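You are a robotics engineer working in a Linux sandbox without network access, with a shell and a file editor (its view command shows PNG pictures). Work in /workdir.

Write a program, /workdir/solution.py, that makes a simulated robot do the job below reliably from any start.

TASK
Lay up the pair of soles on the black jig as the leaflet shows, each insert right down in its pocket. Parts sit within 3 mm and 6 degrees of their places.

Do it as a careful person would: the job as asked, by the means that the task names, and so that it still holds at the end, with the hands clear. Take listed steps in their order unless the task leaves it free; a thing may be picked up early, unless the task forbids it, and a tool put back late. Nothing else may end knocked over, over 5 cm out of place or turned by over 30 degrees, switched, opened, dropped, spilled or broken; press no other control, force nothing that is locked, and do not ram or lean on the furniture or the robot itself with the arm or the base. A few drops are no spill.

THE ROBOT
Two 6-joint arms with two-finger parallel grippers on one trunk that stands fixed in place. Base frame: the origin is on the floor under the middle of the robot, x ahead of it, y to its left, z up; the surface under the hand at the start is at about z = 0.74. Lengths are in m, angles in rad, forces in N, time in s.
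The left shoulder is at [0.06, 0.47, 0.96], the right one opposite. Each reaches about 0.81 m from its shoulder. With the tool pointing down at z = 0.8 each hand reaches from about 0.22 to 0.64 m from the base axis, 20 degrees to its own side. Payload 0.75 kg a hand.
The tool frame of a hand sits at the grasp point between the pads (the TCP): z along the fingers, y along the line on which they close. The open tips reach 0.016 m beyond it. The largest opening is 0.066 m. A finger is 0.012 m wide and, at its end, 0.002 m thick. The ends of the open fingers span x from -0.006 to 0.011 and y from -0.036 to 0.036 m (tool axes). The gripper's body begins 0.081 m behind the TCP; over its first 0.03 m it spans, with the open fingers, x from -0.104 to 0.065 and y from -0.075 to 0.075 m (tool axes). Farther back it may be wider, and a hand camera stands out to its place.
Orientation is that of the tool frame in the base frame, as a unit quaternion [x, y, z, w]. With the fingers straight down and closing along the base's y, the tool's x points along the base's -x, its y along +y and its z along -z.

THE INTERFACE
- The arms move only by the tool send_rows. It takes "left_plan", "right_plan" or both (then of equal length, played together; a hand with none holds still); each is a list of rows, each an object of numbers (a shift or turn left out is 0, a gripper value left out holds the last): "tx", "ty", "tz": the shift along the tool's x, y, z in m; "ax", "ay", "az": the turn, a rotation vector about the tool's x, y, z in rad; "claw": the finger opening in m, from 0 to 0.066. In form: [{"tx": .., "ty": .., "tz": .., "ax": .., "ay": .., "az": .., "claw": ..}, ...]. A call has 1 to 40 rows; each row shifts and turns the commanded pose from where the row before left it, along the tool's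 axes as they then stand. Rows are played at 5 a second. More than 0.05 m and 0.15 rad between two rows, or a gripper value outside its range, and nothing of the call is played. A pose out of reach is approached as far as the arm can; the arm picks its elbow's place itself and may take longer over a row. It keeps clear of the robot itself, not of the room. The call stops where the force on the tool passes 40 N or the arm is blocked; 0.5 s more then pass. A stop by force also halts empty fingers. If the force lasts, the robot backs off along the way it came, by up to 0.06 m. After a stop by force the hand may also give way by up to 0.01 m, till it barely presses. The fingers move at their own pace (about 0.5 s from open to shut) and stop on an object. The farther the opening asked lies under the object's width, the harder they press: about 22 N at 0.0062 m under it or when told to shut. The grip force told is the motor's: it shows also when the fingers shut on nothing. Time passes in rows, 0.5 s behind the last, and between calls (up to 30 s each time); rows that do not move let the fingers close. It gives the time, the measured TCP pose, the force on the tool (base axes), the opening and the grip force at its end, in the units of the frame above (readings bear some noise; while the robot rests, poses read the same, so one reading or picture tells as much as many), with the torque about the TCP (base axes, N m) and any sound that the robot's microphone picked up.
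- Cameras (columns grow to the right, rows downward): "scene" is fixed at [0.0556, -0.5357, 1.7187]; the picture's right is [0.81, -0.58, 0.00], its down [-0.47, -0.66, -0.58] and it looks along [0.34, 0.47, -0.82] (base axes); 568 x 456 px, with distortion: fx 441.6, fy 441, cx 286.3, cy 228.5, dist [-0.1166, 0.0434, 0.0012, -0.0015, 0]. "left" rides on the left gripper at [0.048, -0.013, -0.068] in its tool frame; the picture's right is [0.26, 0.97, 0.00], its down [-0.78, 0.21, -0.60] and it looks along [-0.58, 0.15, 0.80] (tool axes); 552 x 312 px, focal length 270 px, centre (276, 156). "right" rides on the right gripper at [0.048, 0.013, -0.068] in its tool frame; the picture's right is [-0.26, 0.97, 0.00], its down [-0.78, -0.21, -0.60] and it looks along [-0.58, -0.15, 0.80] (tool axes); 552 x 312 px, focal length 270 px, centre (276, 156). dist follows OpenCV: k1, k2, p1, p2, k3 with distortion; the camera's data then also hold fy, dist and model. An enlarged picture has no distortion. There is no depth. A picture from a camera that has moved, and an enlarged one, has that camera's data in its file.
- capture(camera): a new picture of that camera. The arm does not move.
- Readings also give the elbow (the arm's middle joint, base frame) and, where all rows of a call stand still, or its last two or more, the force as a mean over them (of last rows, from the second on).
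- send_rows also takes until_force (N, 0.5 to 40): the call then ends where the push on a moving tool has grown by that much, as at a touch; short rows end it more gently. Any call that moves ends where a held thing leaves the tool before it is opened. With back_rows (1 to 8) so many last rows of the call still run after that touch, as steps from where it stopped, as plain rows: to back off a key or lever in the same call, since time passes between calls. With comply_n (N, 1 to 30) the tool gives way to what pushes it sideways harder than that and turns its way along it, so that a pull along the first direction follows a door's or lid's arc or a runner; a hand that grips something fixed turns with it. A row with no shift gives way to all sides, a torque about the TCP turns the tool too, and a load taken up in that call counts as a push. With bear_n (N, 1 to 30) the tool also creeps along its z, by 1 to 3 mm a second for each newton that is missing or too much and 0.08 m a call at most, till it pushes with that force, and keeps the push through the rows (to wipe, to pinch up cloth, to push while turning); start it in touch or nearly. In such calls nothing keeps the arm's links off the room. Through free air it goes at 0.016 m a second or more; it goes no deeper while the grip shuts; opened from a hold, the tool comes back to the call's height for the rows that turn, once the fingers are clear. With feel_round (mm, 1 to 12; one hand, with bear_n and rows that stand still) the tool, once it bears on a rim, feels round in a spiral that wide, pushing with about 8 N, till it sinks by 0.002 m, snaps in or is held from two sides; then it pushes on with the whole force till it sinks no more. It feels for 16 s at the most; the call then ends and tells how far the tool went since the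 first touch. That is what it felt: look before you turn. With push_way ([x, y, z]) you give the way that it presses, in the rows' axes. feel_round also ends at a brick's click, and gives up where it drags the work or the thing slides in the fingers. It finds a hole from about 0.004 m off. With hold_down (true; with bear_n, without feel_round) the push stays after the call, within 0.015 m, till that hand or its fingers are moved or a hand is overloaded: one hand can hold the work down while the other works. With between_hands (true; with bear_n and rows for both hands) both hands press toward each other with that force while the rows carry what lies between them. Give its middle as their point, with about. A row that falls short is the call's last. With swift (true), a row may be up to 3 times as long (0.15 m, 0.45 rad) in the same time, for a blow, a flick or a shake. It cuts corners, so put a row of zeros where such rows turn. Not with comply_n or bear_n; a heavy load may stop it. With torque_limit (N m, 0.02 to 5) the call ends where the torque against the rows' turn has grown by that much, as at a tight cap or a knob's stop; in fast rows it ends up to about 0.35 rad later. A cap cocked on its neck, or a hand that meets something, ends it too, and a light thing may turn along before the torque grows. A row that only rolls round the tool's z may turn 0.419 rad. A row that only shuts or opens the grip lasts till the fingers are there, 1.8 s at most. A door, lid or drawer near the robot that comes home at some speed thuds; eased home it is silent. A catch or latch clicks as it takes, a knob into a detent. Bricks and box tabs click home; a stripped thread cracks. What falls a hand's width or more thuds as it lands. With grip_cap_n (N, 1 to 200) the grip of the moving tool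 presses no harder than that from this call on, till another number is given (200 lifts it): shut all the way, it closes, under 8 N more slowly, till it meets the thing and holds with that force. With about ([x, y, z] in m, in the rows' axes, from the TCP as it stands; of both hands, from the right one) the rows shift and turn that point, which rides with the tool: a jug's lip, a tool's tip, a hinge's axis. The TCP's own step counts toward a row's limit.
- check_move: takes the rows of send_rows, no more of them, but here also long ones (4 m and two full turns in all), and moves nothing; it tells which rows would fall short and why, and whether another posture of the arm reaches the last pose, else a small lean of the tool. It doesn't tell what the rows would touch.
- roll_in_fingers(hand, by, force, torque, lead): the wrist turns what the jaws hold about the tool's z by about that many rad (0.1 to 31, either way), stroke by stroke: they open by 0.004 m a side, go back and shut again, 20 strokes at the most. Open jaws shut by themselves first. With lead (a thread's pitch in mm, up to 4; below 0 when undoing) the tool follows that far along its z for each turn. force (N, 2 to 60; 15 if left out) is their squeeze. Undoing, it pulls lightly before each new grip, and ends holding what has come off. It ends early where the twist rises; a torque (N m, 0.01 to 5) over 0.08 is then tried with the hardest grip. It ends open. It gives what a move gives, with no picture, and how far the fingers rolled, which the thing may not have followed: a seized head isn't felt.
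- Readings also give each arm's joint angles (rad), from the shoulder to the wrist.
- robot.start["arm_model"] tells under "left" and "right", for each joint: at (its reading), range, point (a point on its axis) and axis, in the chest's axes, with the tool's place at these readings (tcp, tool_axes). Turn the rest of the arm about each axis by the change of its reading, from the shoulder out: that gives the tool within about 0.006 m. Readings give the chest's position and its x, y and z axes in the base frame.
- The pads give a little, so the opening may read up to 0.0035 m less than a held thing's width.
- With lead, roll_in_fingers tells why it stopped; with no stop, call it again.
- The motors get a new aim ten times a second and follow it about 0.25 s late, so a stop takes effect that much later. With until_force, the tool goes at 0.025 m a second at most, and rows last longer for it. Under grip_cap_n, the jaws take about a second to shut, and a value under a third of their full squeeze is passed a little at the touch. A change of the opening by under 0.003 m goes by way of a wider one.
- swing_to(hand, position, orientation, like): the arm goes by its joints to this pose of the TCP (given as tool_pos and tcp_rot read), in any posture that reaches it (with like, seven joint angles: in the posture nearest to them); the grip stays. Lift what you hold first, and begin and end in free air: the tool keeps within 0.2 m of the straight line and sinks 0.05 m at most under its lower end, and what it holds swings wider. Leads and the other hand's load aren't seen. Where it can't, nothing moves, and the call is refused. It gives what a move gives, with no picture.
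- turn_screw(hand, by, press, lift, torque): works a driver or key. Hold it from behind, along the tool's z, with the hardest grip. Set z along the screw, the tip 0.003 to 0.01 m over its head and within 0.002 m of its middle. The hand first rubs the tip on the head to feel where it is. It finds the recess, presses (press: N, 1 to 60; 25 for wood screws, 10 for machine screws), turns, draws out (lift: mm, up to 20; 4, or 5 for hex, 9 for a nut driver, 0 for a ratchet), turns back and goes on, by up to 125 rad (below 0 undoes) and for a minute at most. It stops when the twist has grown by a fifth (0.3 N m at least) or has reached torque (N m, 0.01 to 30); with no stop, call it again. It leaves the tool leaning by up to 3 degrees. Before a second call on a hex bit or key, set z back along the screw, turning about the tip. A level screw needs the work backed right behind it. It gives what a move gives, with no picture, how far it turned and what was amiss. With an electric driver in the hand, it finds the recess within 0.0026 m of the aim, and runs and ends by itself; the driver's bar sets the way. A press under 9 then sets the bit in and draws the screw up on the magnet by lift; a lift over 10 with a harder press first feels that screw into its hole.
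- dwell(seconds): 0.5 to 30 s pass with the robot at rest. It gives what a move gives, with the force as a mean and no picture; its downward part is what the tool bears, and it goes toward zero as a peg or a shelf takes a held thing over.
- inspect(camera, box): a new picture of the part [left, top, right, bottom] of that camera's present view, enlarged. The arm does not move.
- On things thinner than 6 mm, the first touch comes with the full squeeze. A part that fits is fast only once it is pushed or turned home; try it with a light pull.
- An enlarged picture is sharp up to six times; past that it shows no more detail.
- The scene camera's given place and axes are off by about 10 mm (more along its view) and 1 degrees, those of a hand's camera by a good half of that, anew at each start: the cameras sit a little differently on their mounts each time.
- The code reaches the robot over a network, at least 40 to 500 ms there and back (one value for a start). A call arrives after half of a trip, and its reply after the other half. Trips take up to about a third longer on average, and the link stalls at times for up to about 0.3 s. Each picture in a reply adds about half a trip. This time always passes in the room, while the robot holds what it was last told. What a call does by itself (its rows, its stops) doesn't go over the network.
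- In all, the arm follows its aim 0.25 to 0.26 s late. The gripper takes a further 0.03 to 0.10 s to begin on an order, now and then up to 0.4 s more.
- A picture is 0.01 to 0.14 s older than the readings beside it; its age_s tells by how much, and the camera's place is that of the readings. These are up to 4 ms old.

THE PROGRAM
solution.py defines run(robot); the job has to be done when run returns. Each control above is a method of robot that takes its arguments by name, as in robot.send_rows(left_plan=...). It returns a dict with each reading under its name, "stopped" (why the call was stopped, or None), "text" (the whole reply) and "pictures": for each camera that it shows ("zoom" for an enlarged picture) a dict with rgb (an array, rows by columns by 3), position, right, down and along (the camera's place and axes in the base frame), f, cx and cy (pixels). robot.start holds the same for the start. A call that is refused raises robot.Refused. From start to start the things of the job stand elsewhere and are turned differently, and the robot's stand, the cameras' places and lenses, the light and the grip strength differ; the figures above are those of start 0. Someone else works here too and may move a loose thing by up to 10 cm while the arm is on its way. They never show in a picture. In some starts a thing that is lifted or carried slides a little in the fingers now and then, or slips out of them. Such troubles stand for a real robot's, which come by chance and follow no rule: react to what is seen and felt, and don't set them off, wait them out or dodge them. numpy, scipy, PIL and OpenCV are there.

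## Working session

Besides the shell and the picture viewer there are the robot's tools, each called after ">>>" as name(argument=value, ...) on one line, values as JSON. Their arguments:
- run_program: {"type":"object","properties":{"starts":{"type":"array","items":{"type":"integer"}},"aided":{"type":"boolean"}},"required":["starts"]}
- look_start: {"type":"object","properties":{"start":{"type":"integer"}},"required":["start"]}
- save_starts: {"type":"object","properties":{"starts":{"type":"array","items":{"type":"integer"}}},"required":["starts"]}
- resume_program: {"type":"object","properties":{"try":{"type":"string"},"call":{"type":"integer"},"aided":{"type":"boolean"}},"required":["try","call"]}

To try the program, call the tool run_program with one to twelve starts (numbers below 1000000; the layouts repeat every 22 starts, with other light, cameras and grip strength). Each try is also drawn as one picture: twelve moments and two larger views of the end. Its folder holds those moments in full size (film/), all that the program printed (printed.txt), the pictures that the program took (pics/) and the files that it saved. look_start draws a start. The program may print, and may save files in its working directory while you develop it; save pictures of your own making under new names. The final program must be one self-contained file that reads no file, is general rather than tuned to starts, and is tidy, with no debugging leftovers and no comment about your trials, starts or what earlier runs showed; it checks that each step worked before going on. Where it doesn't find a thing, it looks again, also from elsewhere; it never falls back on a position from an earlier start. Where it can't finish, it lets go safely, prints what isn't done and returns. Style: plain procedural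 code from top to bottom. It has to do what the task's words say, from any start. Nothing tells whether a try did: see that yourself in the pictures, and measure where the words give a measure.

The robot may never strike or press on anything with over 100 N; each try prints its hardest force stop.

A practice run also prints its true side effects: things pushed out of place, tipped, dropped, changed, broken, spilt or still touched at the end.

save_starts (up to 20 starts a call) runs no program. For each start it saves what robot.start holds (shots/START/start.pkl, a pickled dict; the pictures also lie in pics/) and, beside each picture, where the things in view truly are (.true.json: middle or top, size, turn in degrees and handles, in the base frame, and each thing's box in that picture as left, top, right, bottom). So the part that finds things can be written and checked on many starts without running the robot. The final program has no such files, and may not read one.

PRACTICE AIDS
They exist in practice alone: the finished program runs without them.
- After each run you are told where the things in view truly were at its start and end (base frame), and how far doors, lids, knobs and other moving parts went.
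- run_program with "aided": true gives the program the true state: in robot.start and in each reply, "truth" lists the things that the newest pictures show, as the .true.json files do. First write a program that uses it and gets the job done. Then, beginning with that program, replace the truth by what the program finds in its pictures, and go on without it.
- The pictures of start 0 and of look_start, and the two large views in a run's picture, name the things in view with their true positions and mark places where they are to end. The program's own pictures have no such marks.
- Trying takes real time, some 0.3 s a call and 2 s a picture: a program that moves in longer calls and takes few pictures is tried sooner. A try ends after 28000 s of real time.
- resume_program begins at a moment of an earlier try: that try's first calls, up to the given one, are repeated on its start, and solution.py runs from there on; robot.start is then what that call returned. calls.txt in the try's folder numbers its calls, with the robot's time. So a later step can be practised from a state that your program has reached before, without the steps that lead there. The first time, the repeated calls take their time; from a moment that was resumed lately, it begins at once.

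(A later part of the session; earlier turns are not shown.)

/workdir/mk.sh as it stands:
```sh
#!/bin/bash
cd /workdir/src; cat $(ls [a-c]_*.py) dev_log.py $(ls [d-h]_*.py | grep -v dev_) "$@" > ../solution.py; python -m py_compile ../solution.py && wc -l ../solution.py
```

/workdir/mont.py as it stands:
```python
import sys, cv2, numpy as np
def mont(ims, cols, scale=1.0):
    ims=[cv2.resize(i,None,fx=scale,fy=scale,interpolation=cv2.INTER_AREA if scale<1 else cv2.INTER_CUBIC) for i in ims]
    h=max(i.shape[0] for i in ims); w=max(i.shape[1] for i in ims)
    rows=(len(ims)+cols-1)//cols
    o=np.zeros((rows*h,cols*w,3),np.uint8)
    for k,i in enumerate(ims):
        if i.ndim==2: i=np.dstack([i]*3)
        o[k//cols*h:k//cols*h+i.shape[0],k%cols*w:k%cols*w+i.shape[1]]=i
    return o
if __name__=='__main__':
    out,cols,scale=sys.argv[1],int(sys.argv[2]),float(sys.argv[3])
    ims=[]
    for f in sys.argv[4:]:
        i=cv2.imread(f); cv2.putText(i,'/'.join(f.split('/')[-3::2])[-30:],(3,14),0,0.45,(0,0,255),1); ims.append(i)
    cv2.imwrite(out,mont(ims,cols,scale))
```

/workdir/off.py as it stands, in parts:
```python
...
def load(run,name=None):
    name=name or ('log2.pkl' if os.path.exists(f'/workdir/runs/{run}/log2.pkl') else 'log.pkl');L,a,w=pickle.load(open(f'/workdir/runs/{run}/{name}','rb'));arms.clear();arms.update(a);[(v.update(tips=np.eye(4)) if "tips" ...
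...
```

View /workdir/start0/pics/000_scene.png

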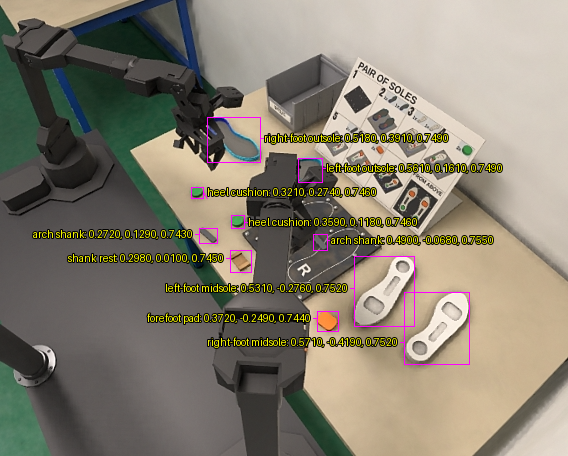

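```bash
cd /workdir; cat runs/043_start121/pics/785_left.json; echo; cat > measure.py <<'EOF'
import sys,re,numpy as np
# usage: paste "start jigx jigy | kind x y z ..." rows
NOM={'o':(0,.0608,.761),'m':(0,.0606,.768),'c':(-.0798,.0624,.773),'s':(-.0183,.0681,.773),'p':(.0503,.0609,.768)}
for line in sys.stdin:
    head,rest=line.split('|'); s,jx,jy=head.split(); out=[]
    for item in rest.split(';'):
        k,x,y,z=item.split(); x,y,z=float(x)/1e3,float(y)/1e3,float(z)/1e3
        n=NOM[k]; out.append((np.linalg.norm([x-float(jx)-n[0],abs(y-float(jy))-n[1],z-n[2]])*1e3,k))
    print(s,len(out),'worst %.1f mm (%s)'%max(out))
EOF
python measure.py <<'EOF'
113 .531 -.05|o 530 11 761;m 530 11 768;c 451 -112 773;s 511 18 773;p 580 11 768;o 530 -110 761;m 530 -110 768;c 450 11 773;s 512 -118 773;p 580 -111 768
121 .531 -.05|o 532 11 761;m 531 11 768;c 451 -114 773;s 513 19 773;p 582 11 768;o 531 -111 761;m 531 -111 768;s 512 -119 773;p 581 -112 768
123 .531 -.05|o 530 12 761;m 531 12 768;c 451 -112 773;s 512 20 773;p 581 13 768;o 530 -110 761;m 531 -110 768;s 512 -118 773;p 581 -110 768
124 .531 -.05|o 531 10 761;m 532 10 768;c 452 -111 773;s 513 -118 773;p 583 10 768;o 531 -111 761;m 531 -111 768;c 453 11 773;s 514 17 773;p 582 -111 768
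130 .531 -.05|o 530 11 761;m 530 11 768;c 452 -113 773;s 512 18 773;p 581 10 768;o 532 -110 761;m 531 -110 768;c 450 12 773;s 513 -118 773;p 582 -110 768
131 .481 -.05|o 481 11 761;m 481 12 768;c 401 13 773;s 463 18 773;p 532 11 768;o 481 -110 761;m 481 -110 768;c 401 -111 773;s 463 -117 773;p 531 -110 768
110 .481 -.05|o 481 10 761;m 481 10 768;c 401 12 773;s 463 -118 773;p 531 11 768;o 481 -111 761;m 481 -110 768;c 401 -112 773;s 462 18 773;p 532 -110 768
114 .531 -.05|o 530 10 761;m 530 10 768;c 452 -114 773;s 512 18 773;p 580 9 768;o 531 -112 761;m 531 -112 768;c 451 13 773;s 513 -120 773;p 581 -112 768
116 .481 -.05|o 481 11 761;m 481 12 768;c 401 -112 773;s 462 -118 773;p 530 -112 768;o 481 -111 761;m 480 -111 768;c 400 14 773;s 462 19 773;p 531 11 768
118 .531 -.05|o 531 10 761;m 532 10 768;c 452 -111 773;s 513 17 773;o 531 -110 761;m 531 -110 768;c 452 12 773;s 514 -116 773;p 582 10 768
EOF
cat > events.py <<'EOF'
import sys,glob,json,re,numpy as np
for d in sys.argv[1:]:
    fs=sorted(glob.glob(d+'/pics/*.json'),key=lambda f:int(f.split('/')[-1].split('_')[0]))
    fs=[f for f in fs if 'scene' not in f]
    out=[]
    for i,f in enumerate(fs):
        j=json.load(open(f)); p=j.get('position') or j.get('camera',{}).get('position')
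        if i>35 and p and p[2]>0.995: out.append((f.split('/')[-1][:-5],round(p[2],2)))
    print(d,len(fs),[o[0] for o in out])
EOF
python events.py runs/043_start*
```

```text
{"position": [0.4881, 0.0345, 0.9365], "right": [-0.5128, -0.8466, 0.1418], "down": [-0.8546, 0.5193, 0.0095], "along": [-0.0817, -0.1162, -0.9899], "f": 270.5, "cx": 276.0, "cy": 156.0, "age_s": 0.056}
113 10 worst 1.8 mm (c)
121 9 worst 1.6 mm (c)
123 9 worst 2.1 mm (p)
124 10 worst 2.3 mm (c)
130 10 worst 1.3 mm (o)
131 10 worst 1.4 mm (c)
110 10 worst 1.1 mm (p)
114 10 worst 2.3 mm (p)
116 10 worst 2.0 mm (c)
118 9 worst 2.5 mm (s)
runs/043_start110 122 []
runs/043_start113 140 ['244_left', '247_left']
runs/043_start114 131 ['123_left', '127_left']
runs/043_start116 130 []
runs/043_start118 185 []
runs/043_start121 167 ['098_left', '100_left', '102_left', '105_left', '107_left', '111_right', '113_right', '115_right', '117_right', '120_right', '122_right', '124_right', '130_left', '134_left', '136_left', '139_left', '141_left', '143_left', '145_left', '147_left', '150_left', '153_right', '155_right', '158_right', '160_right', '162_right', '164_right', '166_right', '192_right', '195_right', '316_left', '320_left']
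runs/043_start123 182 ['095_left', '097_left', '099_left', '102_left', '104_left', '108_right', '110_right', '112_right', '114_right', '117_right', '119_right', '121_right', '209_left', '212_left', '648_right', '651_right', '693_left', '695_left', '697_left', '699_left', '701_left', '703_left', '705_left', '708_right', '710_right', '713_right', '715_right', '717_right', '719_right', '721_right']
runs/043_start124 153 ['097_left', '099_left', '101_left', '104_left', '106_left', '110_right', '112_right', '114_right', '116_right', '119_right', '121_right', '123_right', '533_left', '535_left', '538_left', '540_left', '542_left', '544_left', '546_left', '549_right', '551_right', '553_right', '555_right', '557_right', '559_right', '561_right', '593_left', '596_left']
runs/043_start130 156 ['097_left', '101_left']
runs/043_start131 127 []
```

```bash
cd /workdir; cp final_solution.py final_v11.py; ./mk.sh x5.py; tail -15 solution.py; cat src/dev_log.py; df -h /workdir | tail -1
```

```text
2077 ../solution.py
            look_over()
    except (robot.Refused, ValueError, IndexError) as error:
        print(f"Stopped early: {error}")
    withdraw()
    for kind, foot in itertools.product(KINDS, FEET):
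        if (kind, foot) not in world["laid"]:
            print(f"Not done: the {foot} {kind} is not in its place.")


_run = run
def run(robot):
    try:
        _run(Spy(robot))
    finally:
        dump()
import pickle as _pickle, time as _time
np.set_printoptions(precision=4, suppress=True, linewidth=200)
LOG = []
TRUTH = {}
_notes = open("notes.txt", "w")
def note(*a):
    print(round(world.get("time", 0), 1), *a, file=_notes, flush=True)
class Spy:
    def __init__(self, robot):
        self.robot, self.start, self.Refused, self.n = robot, robot.start, robot.Refused, 0
    def __getattr__(self, name):
        def call(**kw):
            r = getattr(self.robot, name)(**kw)
            self.n += 1
            if "time_s" in r: world["time"] = r["time_s"]; world["reply"] = r
            if "truth" in r: world["truth"] = r["truth"]
            if r.get("stopped") or "short" in r["text"]: note("CALL", self.n, name, r["stopped"], r["text"][:200].replace("\n", " "))
            return r
        return call
_photo = photo
def photo(hand):
    p = _photo(hand)
    p.update(n=world["robot"].n, tag=world.get("tag"), truth=world.get("truth"), load=arms[hand]["load"] and dict(arms[hand]["load"]), parts=[dict(q) for q in world.get("parts", [])])
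    LOG.append(p)
    return p
def dump(name="log.pkl"):
    _pickle.dump((LOG, arms, {k: v for k, v in world.items() if k != "robot"}), open(name, "wb"))


def checkpoint(label):
    note("CHECKPOINT", world["robot"].n, label)
    _pickle.dump((arms, {k: v for k, v in world.items() if k != "robot"}), open(f"state{world['robot'].n}.pkl", "wb"))
def truth_of(part):
    names = {"cushion": "heel cushion", "shank": "arch shank", "pad": "forefoot pad"}
    name = names.get(part["name"]) or part["name"].replace(" ", "-foot ")
    T = [t for t in world.get("truth") or [] if t["name"] == name]
    if not T: return None
    t = min(T, key=lambda t: length(np.subtract(t["centre"][:2], part["pose"][:2, 3])))
    return {k: t.get(k) for k in ("centre", "yaw", "tilt", "foot_top_z")}


/dev/vda        252G  5.1G   77G   7% /
```

>>> run_program(starts=[111,112,115,117,119,120,122,125,126,127,128,129], aided=true)

```text
start 111: the program ran to its end; ended at 1080 s after 598 calls; force stops 0; side effects: none; picture: runs/044_start111/film.png
truly, at the start (base frame, m): left-foot outsole middle [0.55, 0.171, 0.749], turned 3.0 degrees; left-foot midsole middle [0.534, -0.284, 0.752], turned -171.0 degrees; heel cushion middle [0.377, 0.202, 0.746], turned 44.0 degrees; arch shank middle [0.454, -0.094, 0.755], turned 48.0 degrees; forefoot pad middle [0.317, -0.27, 0.744], turned -128.0 degrees; right-foot outsole middle [0.467, 0.391, 0.749], turned 162.0 degrees; right-foot midsole middle [0.556, -0.455, 0.752], turned 5.0 degrees; heel cushion middle [0.299, 0.184, 0.746], turned 137.0 degrees; forefoot pad middle [0.343, -0.435, 0.744], turned 43.0 degrees; shank rest middle [0.298, 0.01, 0.745], turned -90.0 degrees
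truly, at the end (base frame, m): left-foot outsole middle [0.482, 0.01, 0.761], turned 0.0 degrees; left-foot midsole middle [0.482, 0.01, 0.768], turned 0.0 degrees; heel cushion middle [0.403, 0.012, 0.773], turned 12.0 degrees; arch shank middle [0.463, -0.116, 0.773], turned 0.0 degrees; forefoot pad middle [0.533, 0.011, 0.768], turned 180.0 degrees; right-foot outsole middle [0.481, -0.11, 0.761], turned 0.0 degrees; right-foot midsole middle [0.481, -0.11, 0.768], turned 0.0 degrees; heel cushion middle [0.402, -0.112, 0.773], turned -40.0 degrees; arch shank middle [0.465, 0.018, 0.773], turned 180.0 degrees; forefoot pad middle [0.531, -0.109, 0.768], turned -180.0 degrees; shank rest middle [0.298, -0.11, 0.745], turned -90.0 degrees; shank rest middle [0.298, 0.01, 0.745], turned -90.0 degrees

start 112: the program ran to its end; ended at 1016 s after 581 calls; force stops 0; side effects: none; picture: runs/044_start112/film.png
truly, at the start (base frame, m): left-foot outsole middle [0.527, 0.147, 0.749], turned -1.0 degrees; left-foot midsole middle [0.512, -0.232, 0.752], turned -6.0 degrees; heel cushion middle [0.326, 0.108, 0.746], turned -58.0 degrees; arch shank middle [0.344, -0.246, 0.743], turned 0.0 degrees; forefoot pad middle [0.387, -0.436, 0.744], turned -152.0 degrees; right-foot outsole middle [0.493, 0.335, 0.749], turned -10.0 degrees; right-foot midsole middle [0.618, -0.434, 0.752], turned -169.0 degrees; heel cushion middle [0.338, 0.205, 0.746], turned -39.0 degrees; arch shank middle [0.568, 0.07, 0.755], turned -170.0 degrees; forefoot pad middle [0.695, -0.318, 0.744], turned 173.0 degrees; shank rest middle [0.348, -0.11, 0.745], turned -90.0 degrees; shank rest middle [0.348, 0.01, 0.745], turned -90.0 degrees
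truly, at the end (base frame, m): left-foot outsole middle [0.532, 0.011, 0.761], turned 0.0 degrees; left-foot midsole middle [0.532, 0.012, 0.768], turned 0.0 degrees; heel cushion middle [0.452, -0.111, 0.773], turned -144.0 degrees; arch shank middle [0.514, -0.118, 0.773], turned 180.0 degrees; forefoot pad middle [0.581, -0.112, 0.768], turned 0.0 degrees; right-foot outsole middle [0.532, -0.111, 0.761], turned 0.0 degrees; right-foot midsole middle [0.532, -0.111, 0.768], turned 0.0 degrees; heel cushion middle [0.452, 0.014, 0.773], turned 179.0 degrees; arch shank middle [0.514, 0.02, 0.773], turned 180.0 degrees; forefoot pad middle [0.583, 0.012, 0.768], turned 180.0 degrees; shank rest middle [0.348, -0.11, 0.745], turned -90.0 degrees; shank rest middle [0.348, 0.01, 0.745], turned -90.0 degrees

start 115: the program ran to its end; ended at 1290 s after 593 calls; force stops 0; side effects: none; picture: runs/044_start115/film.png
truly, at the start (base frame, m): left-foot outsole middle [0.443, 0.18, 0.749], turned -4.0 degrees; left-foot midsole middle [0.492, -0.25, 0.752], turned -180.0 degrees; heel cushion middle [0.278, 0.103, 0.746], turned -62.0 degrees; arch shank middle [0.262, -0.024, 0.743], turned 76.0 degrees; forefoot pad middle [0.315, -0.266, 0.744], turned 83.0 degrees; right-foot outsole middle [0.476, 0.395, 0.749], turned -11.0 degrees; right-foot midsole middle [0.537, -0.464, 0.752], turned -143.0 degrees; heel cushion middle [0.319, 0.353, 0.746], turned 3.0 degrees; arch shank middle [0.468, -0.126, 0.755], turned 14.0 degrees; forefoot pad middle [0.304, -0.376, 0.744], turned -43.0 degrees; shank rest middle [0.298, 0.01, 0.745], turned -90.0 degrees; shank rest middle [0.298, -0.11, 0.745], turned -90.0 degrees
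truly, at the end (base frame, m): left-foot outsole middle [0.481, 0.011, 0.761], turned 0.0 degrees; left-foot midsole middle [0.481, 0.011, 0.768], turned 0.0 degrees; heel cushion middle [0.401, -0.112, 0.773], turned -164.0 degrees; arch shank middle [0.463, 0.019, 0.773], turned 180.0 degrees; forefoot pad middle [0.531, 0.011, 0.768], turned 0.0 degrees; right-foot outsole middle [0.481, -0.111, 0.761], turned 0.0 degrees; right-foot midsole middle [0.481, -0.111, 0.768], turned 0.0 degrees; heel cushion middle [0.402, 0.013, 0.773], turned -66.0 degrees; arch shank middle [0.463, -0.118, 0.773], turned 0.0 degrees; forefoot pad middle [0.53, -0.112, 0.768], turned -180.0 degrees; shank rest middle [0.298, -0.11, 0.745], turned -90.0 degrees; shank rest middle [0.298, 0.01, 0.745], turned -90.0 degrees

start 117: the program ran to its end; ended at 1102 s after 616 calls; force stops 0; side effects: none; picture: runs/044_start117/film.png
truly, at the start (base frame, m): left-foot outsole middle [0.521, 0.161, 0.749], turned -8.0 degrees; left-foot midsole middle [0.541, -0.236, 0.752], turned -179.0 degrees; heel cushion middle [0.351, 0.093, 0.746], turned -18.0 degrees; arch shank middle [0.624, 0.025, 0.755], turned -85.0 degrees; forefoot pad middle [0.377, -0.224, 0.744], turned -105.0 degrees; right-foot outsole middle [0.538, 0.291, 0.749], turned -171.0 degrees; right-foot midsole middle [0.549, -0.451, 0.752], turned -171.0 degrees; heel cushion middle [0.361, 0.234, 0.746], turned -128.0 degrees; arch shank middle [0.423, -0.326, 0.743], turned -143.0 degrees; forefoot pad middle [0.363, -0.421, 0.744], turned 95.0 degrees; shank rest middle [0.348, 0.01, 0.745], turned -90.0 degrees; shank rest middle [0.348, -0.11, 0.745], turned -90.0 degrees
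truly, at the end (base frame, m): left-foot outsole middle [0.532, 0.011, 0.761], turned 0.0 degrees; left-foot midsole middle [0.532, 0.011, 0.768], turned 0.0 degrees; heel cushion middle [0.451, -0.113, 0.773], turned -81.0 degrees; arch shank middle [0.514, 0.019, 0.773], turned 1.0 degrees; forefoot pad middle [0.582, 0.01, 0.768], turned 180.0 degrees; right-foot outsole middle [0.531, -0.111, 0.761], turned 1.0 degrees; right-foot midsole middle [0.53, -0.111, 0.768], turned 0.0 degrees; heel cushion middle [0.452, 0.013, 0.773], turned 118.0 degrees; arch shank middle [0.512, -0.119, 0.773], turned 0.0 degrees; forefoot pad middle [0.58, -0.111, 0.768], turned 0.0 degrees; shank rest middle [0.348, -0.11, 0.745], turned -90.0 degrees; shank rest middle [0.348, 0.01, 0.745], turned -90.0 degrees

start 119: the program ran to its end; ended at 1336 s after 705 calls; force stops 0; side effects: none; picture: runs/044_start119/film.png
truly, at the start (base frame, m): left-foot outsole middle [0.529, 0.145, 0.749], turned 0.0 degrees; left-foot midsole middle [0.604, -0.24, 0.752], turned 169.0 degrees; heel cushion middle [0.424, 0.286, 0.746], turned -2.0 degrees; arch shank middle [0.485, -0.05, 0.755], turned 46.0 degrees; forefoot pad middle [0.363, -0.269, 0.744], turned -172.0 degrees; right-foot outsole middle [0.56, 0.376, 0.749], turned 98.0 degrees; right-foot midsole middle [0.605, -0.428, 0.752], turned -137.0 degrees; heel cushion middle [0.344, 0.083, 0.746], turned -21.0 degrees; arch shank middle [0.332, -0.097, 0.752], turned 42.0 degrees; forefoot pad middle [0.376, -0.371, 0.744], turned -22.0 degrees; shank rest middle [0.348, 0.01, 0.745], turned -90.0 degrees
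truly, at the end (base frame, m): left-foot outsole middle [0.531, 0.01, 0.761], turned 0.0 degrees; left-foot midsole middle [0.531, 0.009, 0.768], turned 0.0 degrees; heel cushion middle [0.452, 0.01, 0.773], turned -156.0 degrees; arch shank middle [0.514, -0.119, 0.773], turned 0.0 degrees; forefoot pad middle [0.582, 0.009, 0.768], turned 180.0 degrees; right-foot outsole middle [0.532, -0.111, 0.761], turned 0.0 degrees; right-foot midsole middle [0.532, -0.111, 0.768], turned 0.0 degrees; heel cushion middle [0.453, -0.113, 0.773], turned -40.0 degrees; arch shank middle [0.513, 0.016, 0.773], turned 180.0 degrees; forefoot pad middle [0.583, -0.111, 0.768], turned -180.0 degrees; shank rest middle [0.346, -0.06, 0.745], turned -89.0 degrees; shank rest middle [0.348, 0.01, 0.745], turned -90.0 degrees

start 120: the program ran to its end; ended at 989 s after 536 calls; force stops 0; side effects: none; picture: runs/044_start120/film.png
truly, at the start (base frame, m): left-foot outsole middle [0.484, 0.15, 0.749], turned -4.0 degrees; left-foot midsole middle [0.519, -0.235, 0.752], turned 0.0 degrees; heel cushion middle [0.296, 0.12, 0.746], turned 107.0 degrees; arch shank middle [0.454, 0.042, 0.755], turned -60.0 degrees; forefoot pad middle [0.36, -0.26, 0.744], turned 125.0 degrees; right-foot outsole middle [0.412, 0.363, 0.749], turned 175.0 degrees; right-foot midsole middle [0.463, -0.399, 0.752], turned 18.0 degrees; heel cushion middle [0.381, 0.261, 0.746], turned 122.0 degrees; arch shank middle [0.332, -0.101, 0.754], turned -42.0 degrees; forefoot pad middle [0.299, -0.176, 0.744], turned 156.0 degrees; shank rest middle [0.298, 0.01, 0.745], turned -90.0 degrees; shank rest middle [0.301, -0.069, 0.745], turned -101.0 degrees
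truly, at the end (base frame, m): left-foot outsole middle [0.48, 0.01, 0.761], turned 0.0 degrees; left-foot midsole middle [0.48, 0.009, 0.768], turned 0.0 degrees; heel cushion middle [0.401, -0.112, 0.773], turned 13.0 degrees; arch shank middle [0.462, 0.017, 0.773], turned -1.0 degrees; forefoot pad middle [0.531, -0.11, 0.768], turned 0.0 degrees; right-foot outsole middle [0.48, -0.111, 0.761], turned 0.0 degrees; right-foot midsole middle [0.481, -0.11, 0.768], turned 0.0 degrees; heel cushion middle [0.4, 0.012, 0.773], turned 11.0 degrees; arch shank middle [0.463, -0.118, 0.773], turned 180.0 degrees; forefoot pad middle [0.53, 0.008, 0.768], turned 0.0 degrees; shank rest middle [0.301, -0.071, 0.745], turned -102.0 degrees; shank rest middle [0.298, 0.01, 0.745], turned -90.0 degrees

start 122: the program ran to its end; ended at 1051 s after 591 calls; force stops 0; side effects: none; picture: runs/044_start122/film.png
truly, at the start (base frame, m): left-foot outsole middle [0.433, 0.108, 0.749], turned 4.0 degrees; left-foot midsole middle [0.547, -0.286, 0.752], turned 179.0 degrees; heel cushion middle [0.275, 0.072, 0.746], turned 143.0 degrees; arch shank middle [0.455, -0.197, 0.755], turned -169.0 degrees; forefoot pad middle [0.305, -0.286, 0.744], turned 70.0 degrees; right-foot outsole middle [0.586, 0.299, 0.749], turned 105.0 degrees; right-foot midsole middle [0.561, -0.426, 0.752], turned -19.0 degrees; heel cushion middle [0.417, 0.253, 0.746], turned -164.0 degrees; arch shank middle [0.448, -0.032, 0.755], turned -60.0 degrees; forefoot pad middle [0.324, -0.47, 0.744], turned -106.0 degrees; shank rest middle [0.298, -0.04, 0.745], turned -90.0 degrees; shank rest middle [0.298, -0.16, 0.745], turned -90.0 degrees
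truly, at the end (base frame, m): left-foot outsole middle [0.48, -0.039, 0.761], turned 0.0 degrees; left-foot midsole middle [0.48, -0.039, 0.768], turned 0.0 degrees; heel cushion middle [0.403, -0.161, 0.773], turned 42.0 degrees; arch shank middle [0.464, -0.167, 0.773], turned 0.0 degrees; forefoot pad middle [0.531, -0.04, 0.768], turned -180.0 degrees; right-foot outsole middle [0.482, -0.16, 0.761], turned 0.0 degrees; right-foot midsole middle [0.482, -0.16, 0.768], turned 0.0 degrees; heel cushion middle [0.401, -0.039, 0.773], turned 57.0 degrees; arch shank middle [0.462, -0.033, 0.773], turned 0.0 degrees; forefoot pad middle [0.533, -0.159, 0.768], turned 0.0 degrees; shank rest middle [0.298, -0.16, 0.745], turned -90.0 degrees; shank rest middle [0.298, -0.04, 0.745], turned -90.0 degrees

start 125: the program ran to its end; ended at 1392 s after 764 calls; force stops 0; side effects: none; picture: runs/044_start125/film.png
truly, at the start (base frame, m): left-foot outsole middle [0.501, 0.152, 0.749], turned -6.0 degrees; left-foot midsole middle [0.546, -0.266, 0.752], turned 176.0 degrees; heel cushion middle [0.444, 0.398, 0.746], turned 24.0 degrees; arch shank middle [0.551, -0.168, 0.755], turned -93.0 degrees; forefoot pad middle [0.341, -0.195, 0.744], turned 162.0 degrees; right-foot outsole middle [0.507, 0.276, 0.749], turned -7.0 degrees; right-foot midsole middle [0.593, -0.46, 0.752], turned -140.0 degrees; heel cushion middle [0.34, 0.125, 0.746], turned 123.0 degrees; arch shank middle [0.414, -0.113, 0.755], turned 45.0 degrees; forefoot pad middle [0.375, -0.44, 0.744], turned -149.0 degrees; shank rest middle [0.348, -0.11, 0.745], turned -90.0 degrees; shank rest middle [0.348, 0.01, 0.745], turned -90.0 degrees; leaflet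 middle [0.813, -0.089, 0.873], turned -97.0 degrees
truly, at the end (base frame, m): left-foot outsole middle [0.531, 0.01, 0.761], turned 1.0 degrees; left-foot midsole middle [0.531, 0.01, 0.768], turned 1.0 degrees; arch shank middle [0.513, 0.017, 0.773], turned -179.0 degrees; forefoot pad middle [0.581, 0.011, 0.768], turned 0.0 degrees; right-foot outsole middle [0.532, -0.11, 0.761], turned 0.0 degrees; right-foot midsole middle [0.533, -0.11, 0.768], turned 0.0 degrees; heel cushion middle [0.453, -0.112, 0.773], turned 77.0 degrees; arch shank middle [0.515, -0.118, 0.773], turned 0.0 degrees; forefoot pad middle [0.583, -0.11, 0.768], turned 0.0 degrees; shank rest middle [0.348, -0.11, 0.745], turned -90.0 degrees; shank rest middle [0.348, 0.01, 0.745], turned -90.0 degrees

start 126: the program ran to its end; ended at 1038 s after 529 calls; force stops 0; side effects: none; picture: runs/044_start126/film.png
truly, at the start (base frame, m): left-foot outsole middle [0.561, 0.117, 0.749], turned 23.0 degrees; left-foot midsole middle [0.435, -0.343, 0.752], turned -174.0 degrees; heel cushion middle [0.336, 0.13, 0.746], turned 159.0 degrees; arch shank middle [0.555, -0.136, 0.755], turned 177.0 degrees; forefoot pad middle [0.262, -0.266, 0.744], turned 24.0 degrees; right-foot outsole middle [0.503, 0.285, 0.749], turned 167.0 degrees; right-foot midsole middle [0.6, -0.492, 0.752], turned 23.0 degrees; heel cushion middle [0.303, 0.043, 0.746], turned 142.0 degrees; arch shank middle [0.307, -0.081, 0.753], turned 40.0 degrees; forefoot pad middle [0.373, -0.446, 0.744], turned -160.0 degrees; shank rest middle [0.302, -0.057, 0.745], turned -92.0 degrees; shank rest middle [0.298, -0.16, 0.745], turned -90.0 degrees
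truly, at the end (base frame, m): left-foot outsole middle [0.48, -0.039, 0.761], turned 1.0 degrees; left-foot midsole middle [0.48, -0.039, 0.768], turned 1.0 degrees; heel cushion middle [0.4, -0.038, 0.773], turned -25.0 degrees; arch shank middle [0.464, -0.168, 0.773], turned 180.0 degrees; forefoot pad middle [0.53, -0.038, 0.768], turned -179.0 degrees; right-foot outsole middle [0.482, -0.161, 0.761], turned 0.0 degrees; right-foot midsole middle [0.482, -0.16, 0.768], turned 0.0 degrees; heel cushion middle [0.403, -0.162, 0.773], turned 51.0 degrees; arch shank middle [0.462, -0.031, 0.773], turned -179.0 degrees; forefoot pad middle [0.532, -0.161, 0.768], turned 0.0 degrees; shank rest middle [0.298, -0.16, 0.745], turned -90.0 degrees; shank rest middle [0.302, -0.057, 0.745], turned -92.0 degrees

start 127: the program ran to its end; ended at 903 s after 496 calls; force stops 0; side effects: none; picture: runs/044_start127/film.png
truly, at the start (base frame, m): left-foot outsole middle [0.482, 0.157, 0.749], turned 2.0 degrees; left-foot midsole middle [0.453, -0.265, 0.752], turned -178.0 degrees; heel cushion middle [0.271, 0.175, 0.746], turned 80.0 degrees; forefoot pad middle [0.265, -0.225, 0.744], turned 34.0 degrees; right-foot outsole middle [0.356, 0.332, 0.749], turned -130.0 degrees; right-foot midsole middle [0.613, -0.418, 0.752], turned 38.0 degrees; heel cushion middle [0.286, 0.12, 0.746], turned 3.0 degrees; arch shank middle [0.322, 0.05, 0.749], turned -17.0 degrees; forefoot pad middle [0.382, -0.355, 0.744], turned 135.0 degrees; shank rest middle [0.298, -0.11, 0.745], turned -90.0 degrees; shank rest middle [0.298, 0.01, 0.745], turned -90.0 degrees
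truly, at the end (base frame, m): left-foot outsole middle [0.482, 0.01, 0.761], turned 0.0 degrees; left-foot midsole middle [0.482, 0.009, 0.768], turned 0.0 degrees; heel cushion middle [0.402, 0.01, 0.773], turned -56.0 degrees; arch shank middle [0.463, -0.117, 0.773], turned 179.0 degrees; forefoot pad middle [0.531, 0.009, 0.768], turned 0.0 degrees; right-foot outsole middle [0.481, -0.11, 0.761], turned 0.0 degrees; right-foot midsole middle [0.482, -0.11, 0.768], turned 0.0 degrees; heel cushion middle [0.402, -0.111, 0.773], turned -86.0 degrees; arch shank middle [0.464, 0.016, 0.773], turned -180.0 degrees; forefoot pad middle [0.531, -0.111, 0.768], turned 0.0 degrees; shank rest middle [0.298, -0.11, 0.745], turned -90.0 degrees; shank rest middle [0.298, 0.01, 0.745], turned -90.0 degrees

start 128: the program ran to its end; ended at 891 s after 469 calls; force stops 0; side effects: none; picture: runs/044_start128/film.png
truly, at the start (base frame, m): left-foot outsole middle [0.439, 0.152, 0.749], turned -5.0 degrees; left-foot midsole middle [0.412, -0.26, 0.752], turned -179.0 degrees; arch shank middle [0.254, -0.039, 0.743], turned 17.0 degrees; forefoot pad middle [0.242, -0.278, 0.744], turned -24.0 degrees; right-foot outsole middle [0.435, 0.3, 0.749], turned -6.0 degrees; right-foot midsole middle [0.572, -0.432, 0.752], turned 116.0 degrees; heel cushion middle [0.273, 0.281, 0.746], turned 121.0 degrees; arch shank middle [0.271, 0.207, 0.743], turned 137.0 degrees; forefoot pad middle [0.414, -0.432, 0.744], turned -56.0 degrees; shank rest middle [0.248, 0.01, 0.745], turned -90.0 degrees; shank rest middle [0.248, -0.11, 0.745], turned -90.0 degrees; leaflet middle [0.703, -0.058, 0.873], turned -90.0 degrees
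truly, at the end (base frame, m): left-foot outsole middle [0.431, 0.012, 0.761], turned 0.0 degrees; left-foot midsole middle [0.431, 0.012, 0.768], turned 0.0 degrees; heel cushion middle [0.352, -0.112, 0.773], turned -91.0 degrees; arch shank middle [0.414, -0.117, 0.773], turned -180.0 degrees; forefoot pad middle [0.481, 0.012, 0.768], turned 178.0 degrees; right-foot outsole middle [0.432, -0.11, 0.761], turned 0.0 degrees; right-foot midsole middle [0.432, -0.11, 0.768], turned 0.0 degrees; heel cushion middle [0.351, 0.012, 0.773], turned 9.0 degrees; arch shank middle [0.412, 0.019, 0.773], turned 0.0 degrees; forefoot pad middle [0.482, -0.11, 0.768], turned 180.0 degrees; shank rest middle [0.248, -0.11, 0.745], turned -90.0 degrees

start 129: the program ran to its end; ended at 1122 s after 552 calls; force stops 0; side effects: none; picture: runs/044_start129/film.png
truly, at the start (base frame, m): left-foot outsole middle [0.51, 0.156, 0.749], turned -2.0 degrees; left-foot midsole middle [0.518, -0.271, 0.752], turned -154.0 degrees; heel cushion middle [0.365, 0.272, 0.746], turned 87.0 degrees; arch shank middle [0.446, -0.038, 0.755], turned 68.0 degrees; right-foot outsole middle [0.528, 0.268, 0.749], turned -5.0 degrees; right-foot midsole middle [0.608, -0.443, 0.752], turned -13.0 degrees; heel cushion middle [0.505, 0.37, 0.746], turned 41.0 degrees; arch shank middle [0.439, -0.111, 0.755], turned 8.0 degrees; forefoot pad middle [0.4, -0.413, 0.744], turned 145.0 degrees; shank rest middle [0.298, 0.01, 0.745], turned -90.0 degrees; shank rest middle [0.298, -0.11, 0.745], turned -90.0 degrees; leaflet middle [0.774, -0.066, 0.873], turned -98.0 degrees
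truly, at the end (base frame, m): left-foot outsole middle [0.481, 0.011, 0.761], turned 0.0 degrees; left-foot midsole middle [0.48, 0.011, 0.768], turned 0.0 degrees; heel cushion middle [0.402, -0.111, 0.773], turned -118.0 degrees; arch shank middle [0.463, 0.018, 0.773], turned 0.0 degrees; forefoot pad middle [0.53, 0.01, 0.768], turned -1.0 degrees; right-foot outsole middle [0.482, -0.11, 0.761], turned 0.0 degrees; right-foot midsole middle [0.482, -0.111, 0.768], turned -1.0 degrees; heel cushion middle [0.401, 0.013, 0.773], turned -15.0 degrees; arch shank middle [0.464, -0.118, 0.773], turned 0.0 degrees; forefoot pad middle [0.531, -0.112, 0.768], turned -1.0 degrees; shank rest middle [0.298, -0.11, 0.745], turned -90.0 degrees; shank rest middle [0.298, 0.01, 0.745], turned -90.0 degrees
```

```bash
cd /workdir; cp final_v11.py solution.py; cat off.py; for s in 111 112 115 117 119 120 122 125 126 127 128 129; do echo "== $s [$(cat runs/044_start$s/printed.txt)]"; grep -E "CALL|DROPPED|NOT HELD|blocked|hemmed|not allowed|DRAG|UNCOVER|UNPILE" runs/044_start$s/notes.txt | cut -c1-110; done; grep -E "CHECK " runs/044_start120/notes.txt | cut -c1-200
```

```text
import pickle,glob,sys,os
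import numpy as np
np.set_printoptions(precision=4, suppress=True, linewidth=200)
for _f in sorted(glob.glob('/workdir/src/[a-h]_*.py')):
    if 'dev' not in _f: exec(compile(open(_f).read(),_f,'exec'))
from mont import mont
def note(*a): print(*a)
def wr(n,im): cv2.imwrite('/workdir/tmp/'+n+'.png',np.clip(im,0,255).astype(np.uint8)[...,::-1] if im.ndim==3 else im)
def load(run,name=None):
    name=name or ('log2.pkl' if os.path.exists(f'/workdir/runs/{run}/log2.pkl') else 'log.pkl');L,a,w=pickle.load(open(f'/workdir/runs/{run}/{name}','rb'));arms.clear();arms.update(a);[(v.update(tips=np.eye(4)) if "tips" not in v else 0) for v in arms.values()];world.clear();world.update(w);return L
def draw(p,things=(),s=1,text=None):
    im=cv2.resize(p['rgb'],None,fx=s,fy=s,interpolation=cv2.INTER_CUBIC)
    for (th,T),col in zip(things,itertools.cycle([(255,0,0),(255,0,255),(255,255,0),(0,255,255)])):
        ic=inverse(camera_of(p))@T;pts,_,_,v,g=match_edges(th,ic,p,clear_view(p),2)
        for u in (project(p,apply(ic,pts))[v]+.5)*s-.5: cv2.circle(im,tuple(np.round(u*16).astype(int)),14,col,-1,cv2.LINE_AA,4)
    cv2.putText(im,text or f"{p.get('n')} {p.get('tag')}",(3,18),0,.6,(255,0,0),2)
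    return im
== 111 []
727.1 CALL 418 send_rows stopped in row 26 (right hand): the held thing left the tool; the commanded pose is n
727.1   DROPPED 0.0
881.8 CALL 505 send_rows stopped in row 3 (right hand): the held thing left the tool; the commanded pose is no
885.6   DROPPED 0.0
926.2   NOT HELD 0.0
== 112 []
265.6 CALL 128 send_rows stopped in row 6 (right hand): the held thing left the tool; the commanded pose is no
265.6   NOT HELD 0.0
== 115 []
965.1 CALL 452 send_rows stopped in row 40 (right hand): the held thing left the tool; the commanded pose is n
965.1   DROPPED 0.0002
1119.7 CALL 524 send_rows stopped in row 19 (right hand): the held thing left the tool; the commanded pose is 
1119.7   DROPPED 0.0
== 117 []
245.3 CALL 116 send_rows stopped in row 8 (left hand): the held thing left the tool; the commanded pose is now
245.3   DROPPED 0.0003
301.8 CALL 142 send_rows stopped in row 11 (left hand): the held thing left the tool; the commanded pose is no
301.8   DROPPED 0.0
== 119 []
421.1 CALL 211 send_rows stopped in row 7 (left hand): the held thing left the tool; the commanded pose is now
421.1   DROPPED 0.0
549.7 CALL 282 send_rows stopped in row 20 (right hand): the held thing left the tool; the commanded pose is n
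549.7   DROPPED 0.0
989.9   blocked [-3.974  -6.2936 -7.9613]
1028.4   blocked [-1.8455 -1.2163 -5.6075]
== 120 []
== 122 []
== 125 []
== 126 []
== 127 []
== 128 []
== 129 []
311.6   CHECK right outsole False side 1.7 up 1.1 mean 0.3 {'centre': [0.48, -0.111, 0.761], 'yaw': 0.0, 'tilt': 0, 'foot_top_z': [0.752, 0.771]}
327.5   CHECK right outsole True side 1.7 up 0.3 mean 0.1 {'centre': [0.48, -0.111, 0.761], 'yaw': 0.0, 'tilt': 0, 'foot_top_z': [0.752, 0.771]}
380.3   CHECK left outsole False side 1.0 up 1.8 mean 0.5 {'centre': [0.48, 0.011, 0.761], 'yaw': 0.0, 'tilt': 0, 'foot_top_z': [0.752, 0.771]}
396.0   CHECK left outsole True side 1.4 up 1.3 mean -0.6 {'centre': [0.48, 0.011, 0.761], 'yaw': 0.0, 'tilt': 0, 'foot_top_z': [0.752, 0.771]}
487.1   CHECK right midsole False side 2.5 up 1.8 mean -1.8 {'centre': [0.481, -0.111, 0.768], 'yaw': 0.0, 'tilt': 0, 'foot_top_z': [0.756, 0.779]}
503.4   CHECK right midsole True side 2.4 up 0.6 mean -1.9 {'centre': [0.481, -0.111, 0.768], 'yaw': 0.0, 'tilt': 0, 'foot_top_z': [0.756, 0.779]}
546.1   CHECK left midsole False side 2.6 up 1.0 mean 0.4 {'centre': [0.48, 0.01, 0.768], 'yaw': 0.0, 'tilt': 0, 'foot_top_z': [0.756, 0.779]}
562.0   CHECK left midsole True side 2.6 up 0.7 mean 0.1 {'centre': [0.48, 0.01, 0.768], 'yaw': 0.0, 'tilt': 0, 'foot_top_z': [0.756, 0.779]}
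623.7   CHECK cushion right near True out 0.1 at [ 8.4997 14.722 ] mean -0.7 proud -0.2 {'centre': [0.401, -0.111, 0.773], 'yaw': 15.0, 'tilt': 0, 'foot_top_z': [0.767, 0.779]}
687.0   CHECK cushion left near True out -0.3 at [15.7058 -6.5056] mean -0.8 proud -0.1 {'centre': [0.401, 0.011, 0.773], 'yaw': 11.0, 'tilt': 0, 'foot_top_z': [0.767, 0.779]}
754.8   CHECK shank right near True out 0.4 at [29.5171 -4.1189] mean 0.2 proud 0.4 {'centre': [0.463, -0.118, 0.773], 'yaw': -180.0, 'tilt': 0, 'foot_top_z': [0.77, 0.776]}
821.9   CHECK shank left near True out 0.2 at [22.2893 -7.9996] mean 0.1 proud 0.7 {'centre': [0.462, 0.017, 0.773], 'yaw': 0.0, 'tilt': 0, 'foot_top_z': [0.77, 0.776]}
884.8   CHECK pad right near True out -0.2 at [16.5868 16.4236] mean -0.6 proud -0.1 {'centre': [0.531, -0.11, 0.768], 'yaw': 0.0, 'tilt': 0, 'foot_top_z': [0.764, 0.773]}
947.7   CHECK pad left near True out -0.2 at [ -1.2069 -22.9996] mean -0.7 proud -0.0 {'centre': [0.53, 0.008, 0.768], 'yaw': 0.0, 'tilt': 0, 'foot_top_z': [0.764, 0.773]}
```

```bash
cd /workdir; cat > t70.py <<'EOF'
from off import *
L=load('044_start119')
last=None
for p in L:
    r=sorted((t['centre'],t['yaw']) for t in p['truth'] or [] if t['name']=='shank rest' and t['centre'][1]<-0.02)
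    if r and r!=last: print(p['n'],p['tag'],r); last=r
EOF
python t70.py
```

```text
6 survey [([0.343, -0.069, 0.745], -90.0)]
538 take far [([0.344, -0.062, 0.745], -89.0)]
554 take far [([0.346, -0.06, 0.745], -89.0)]
```

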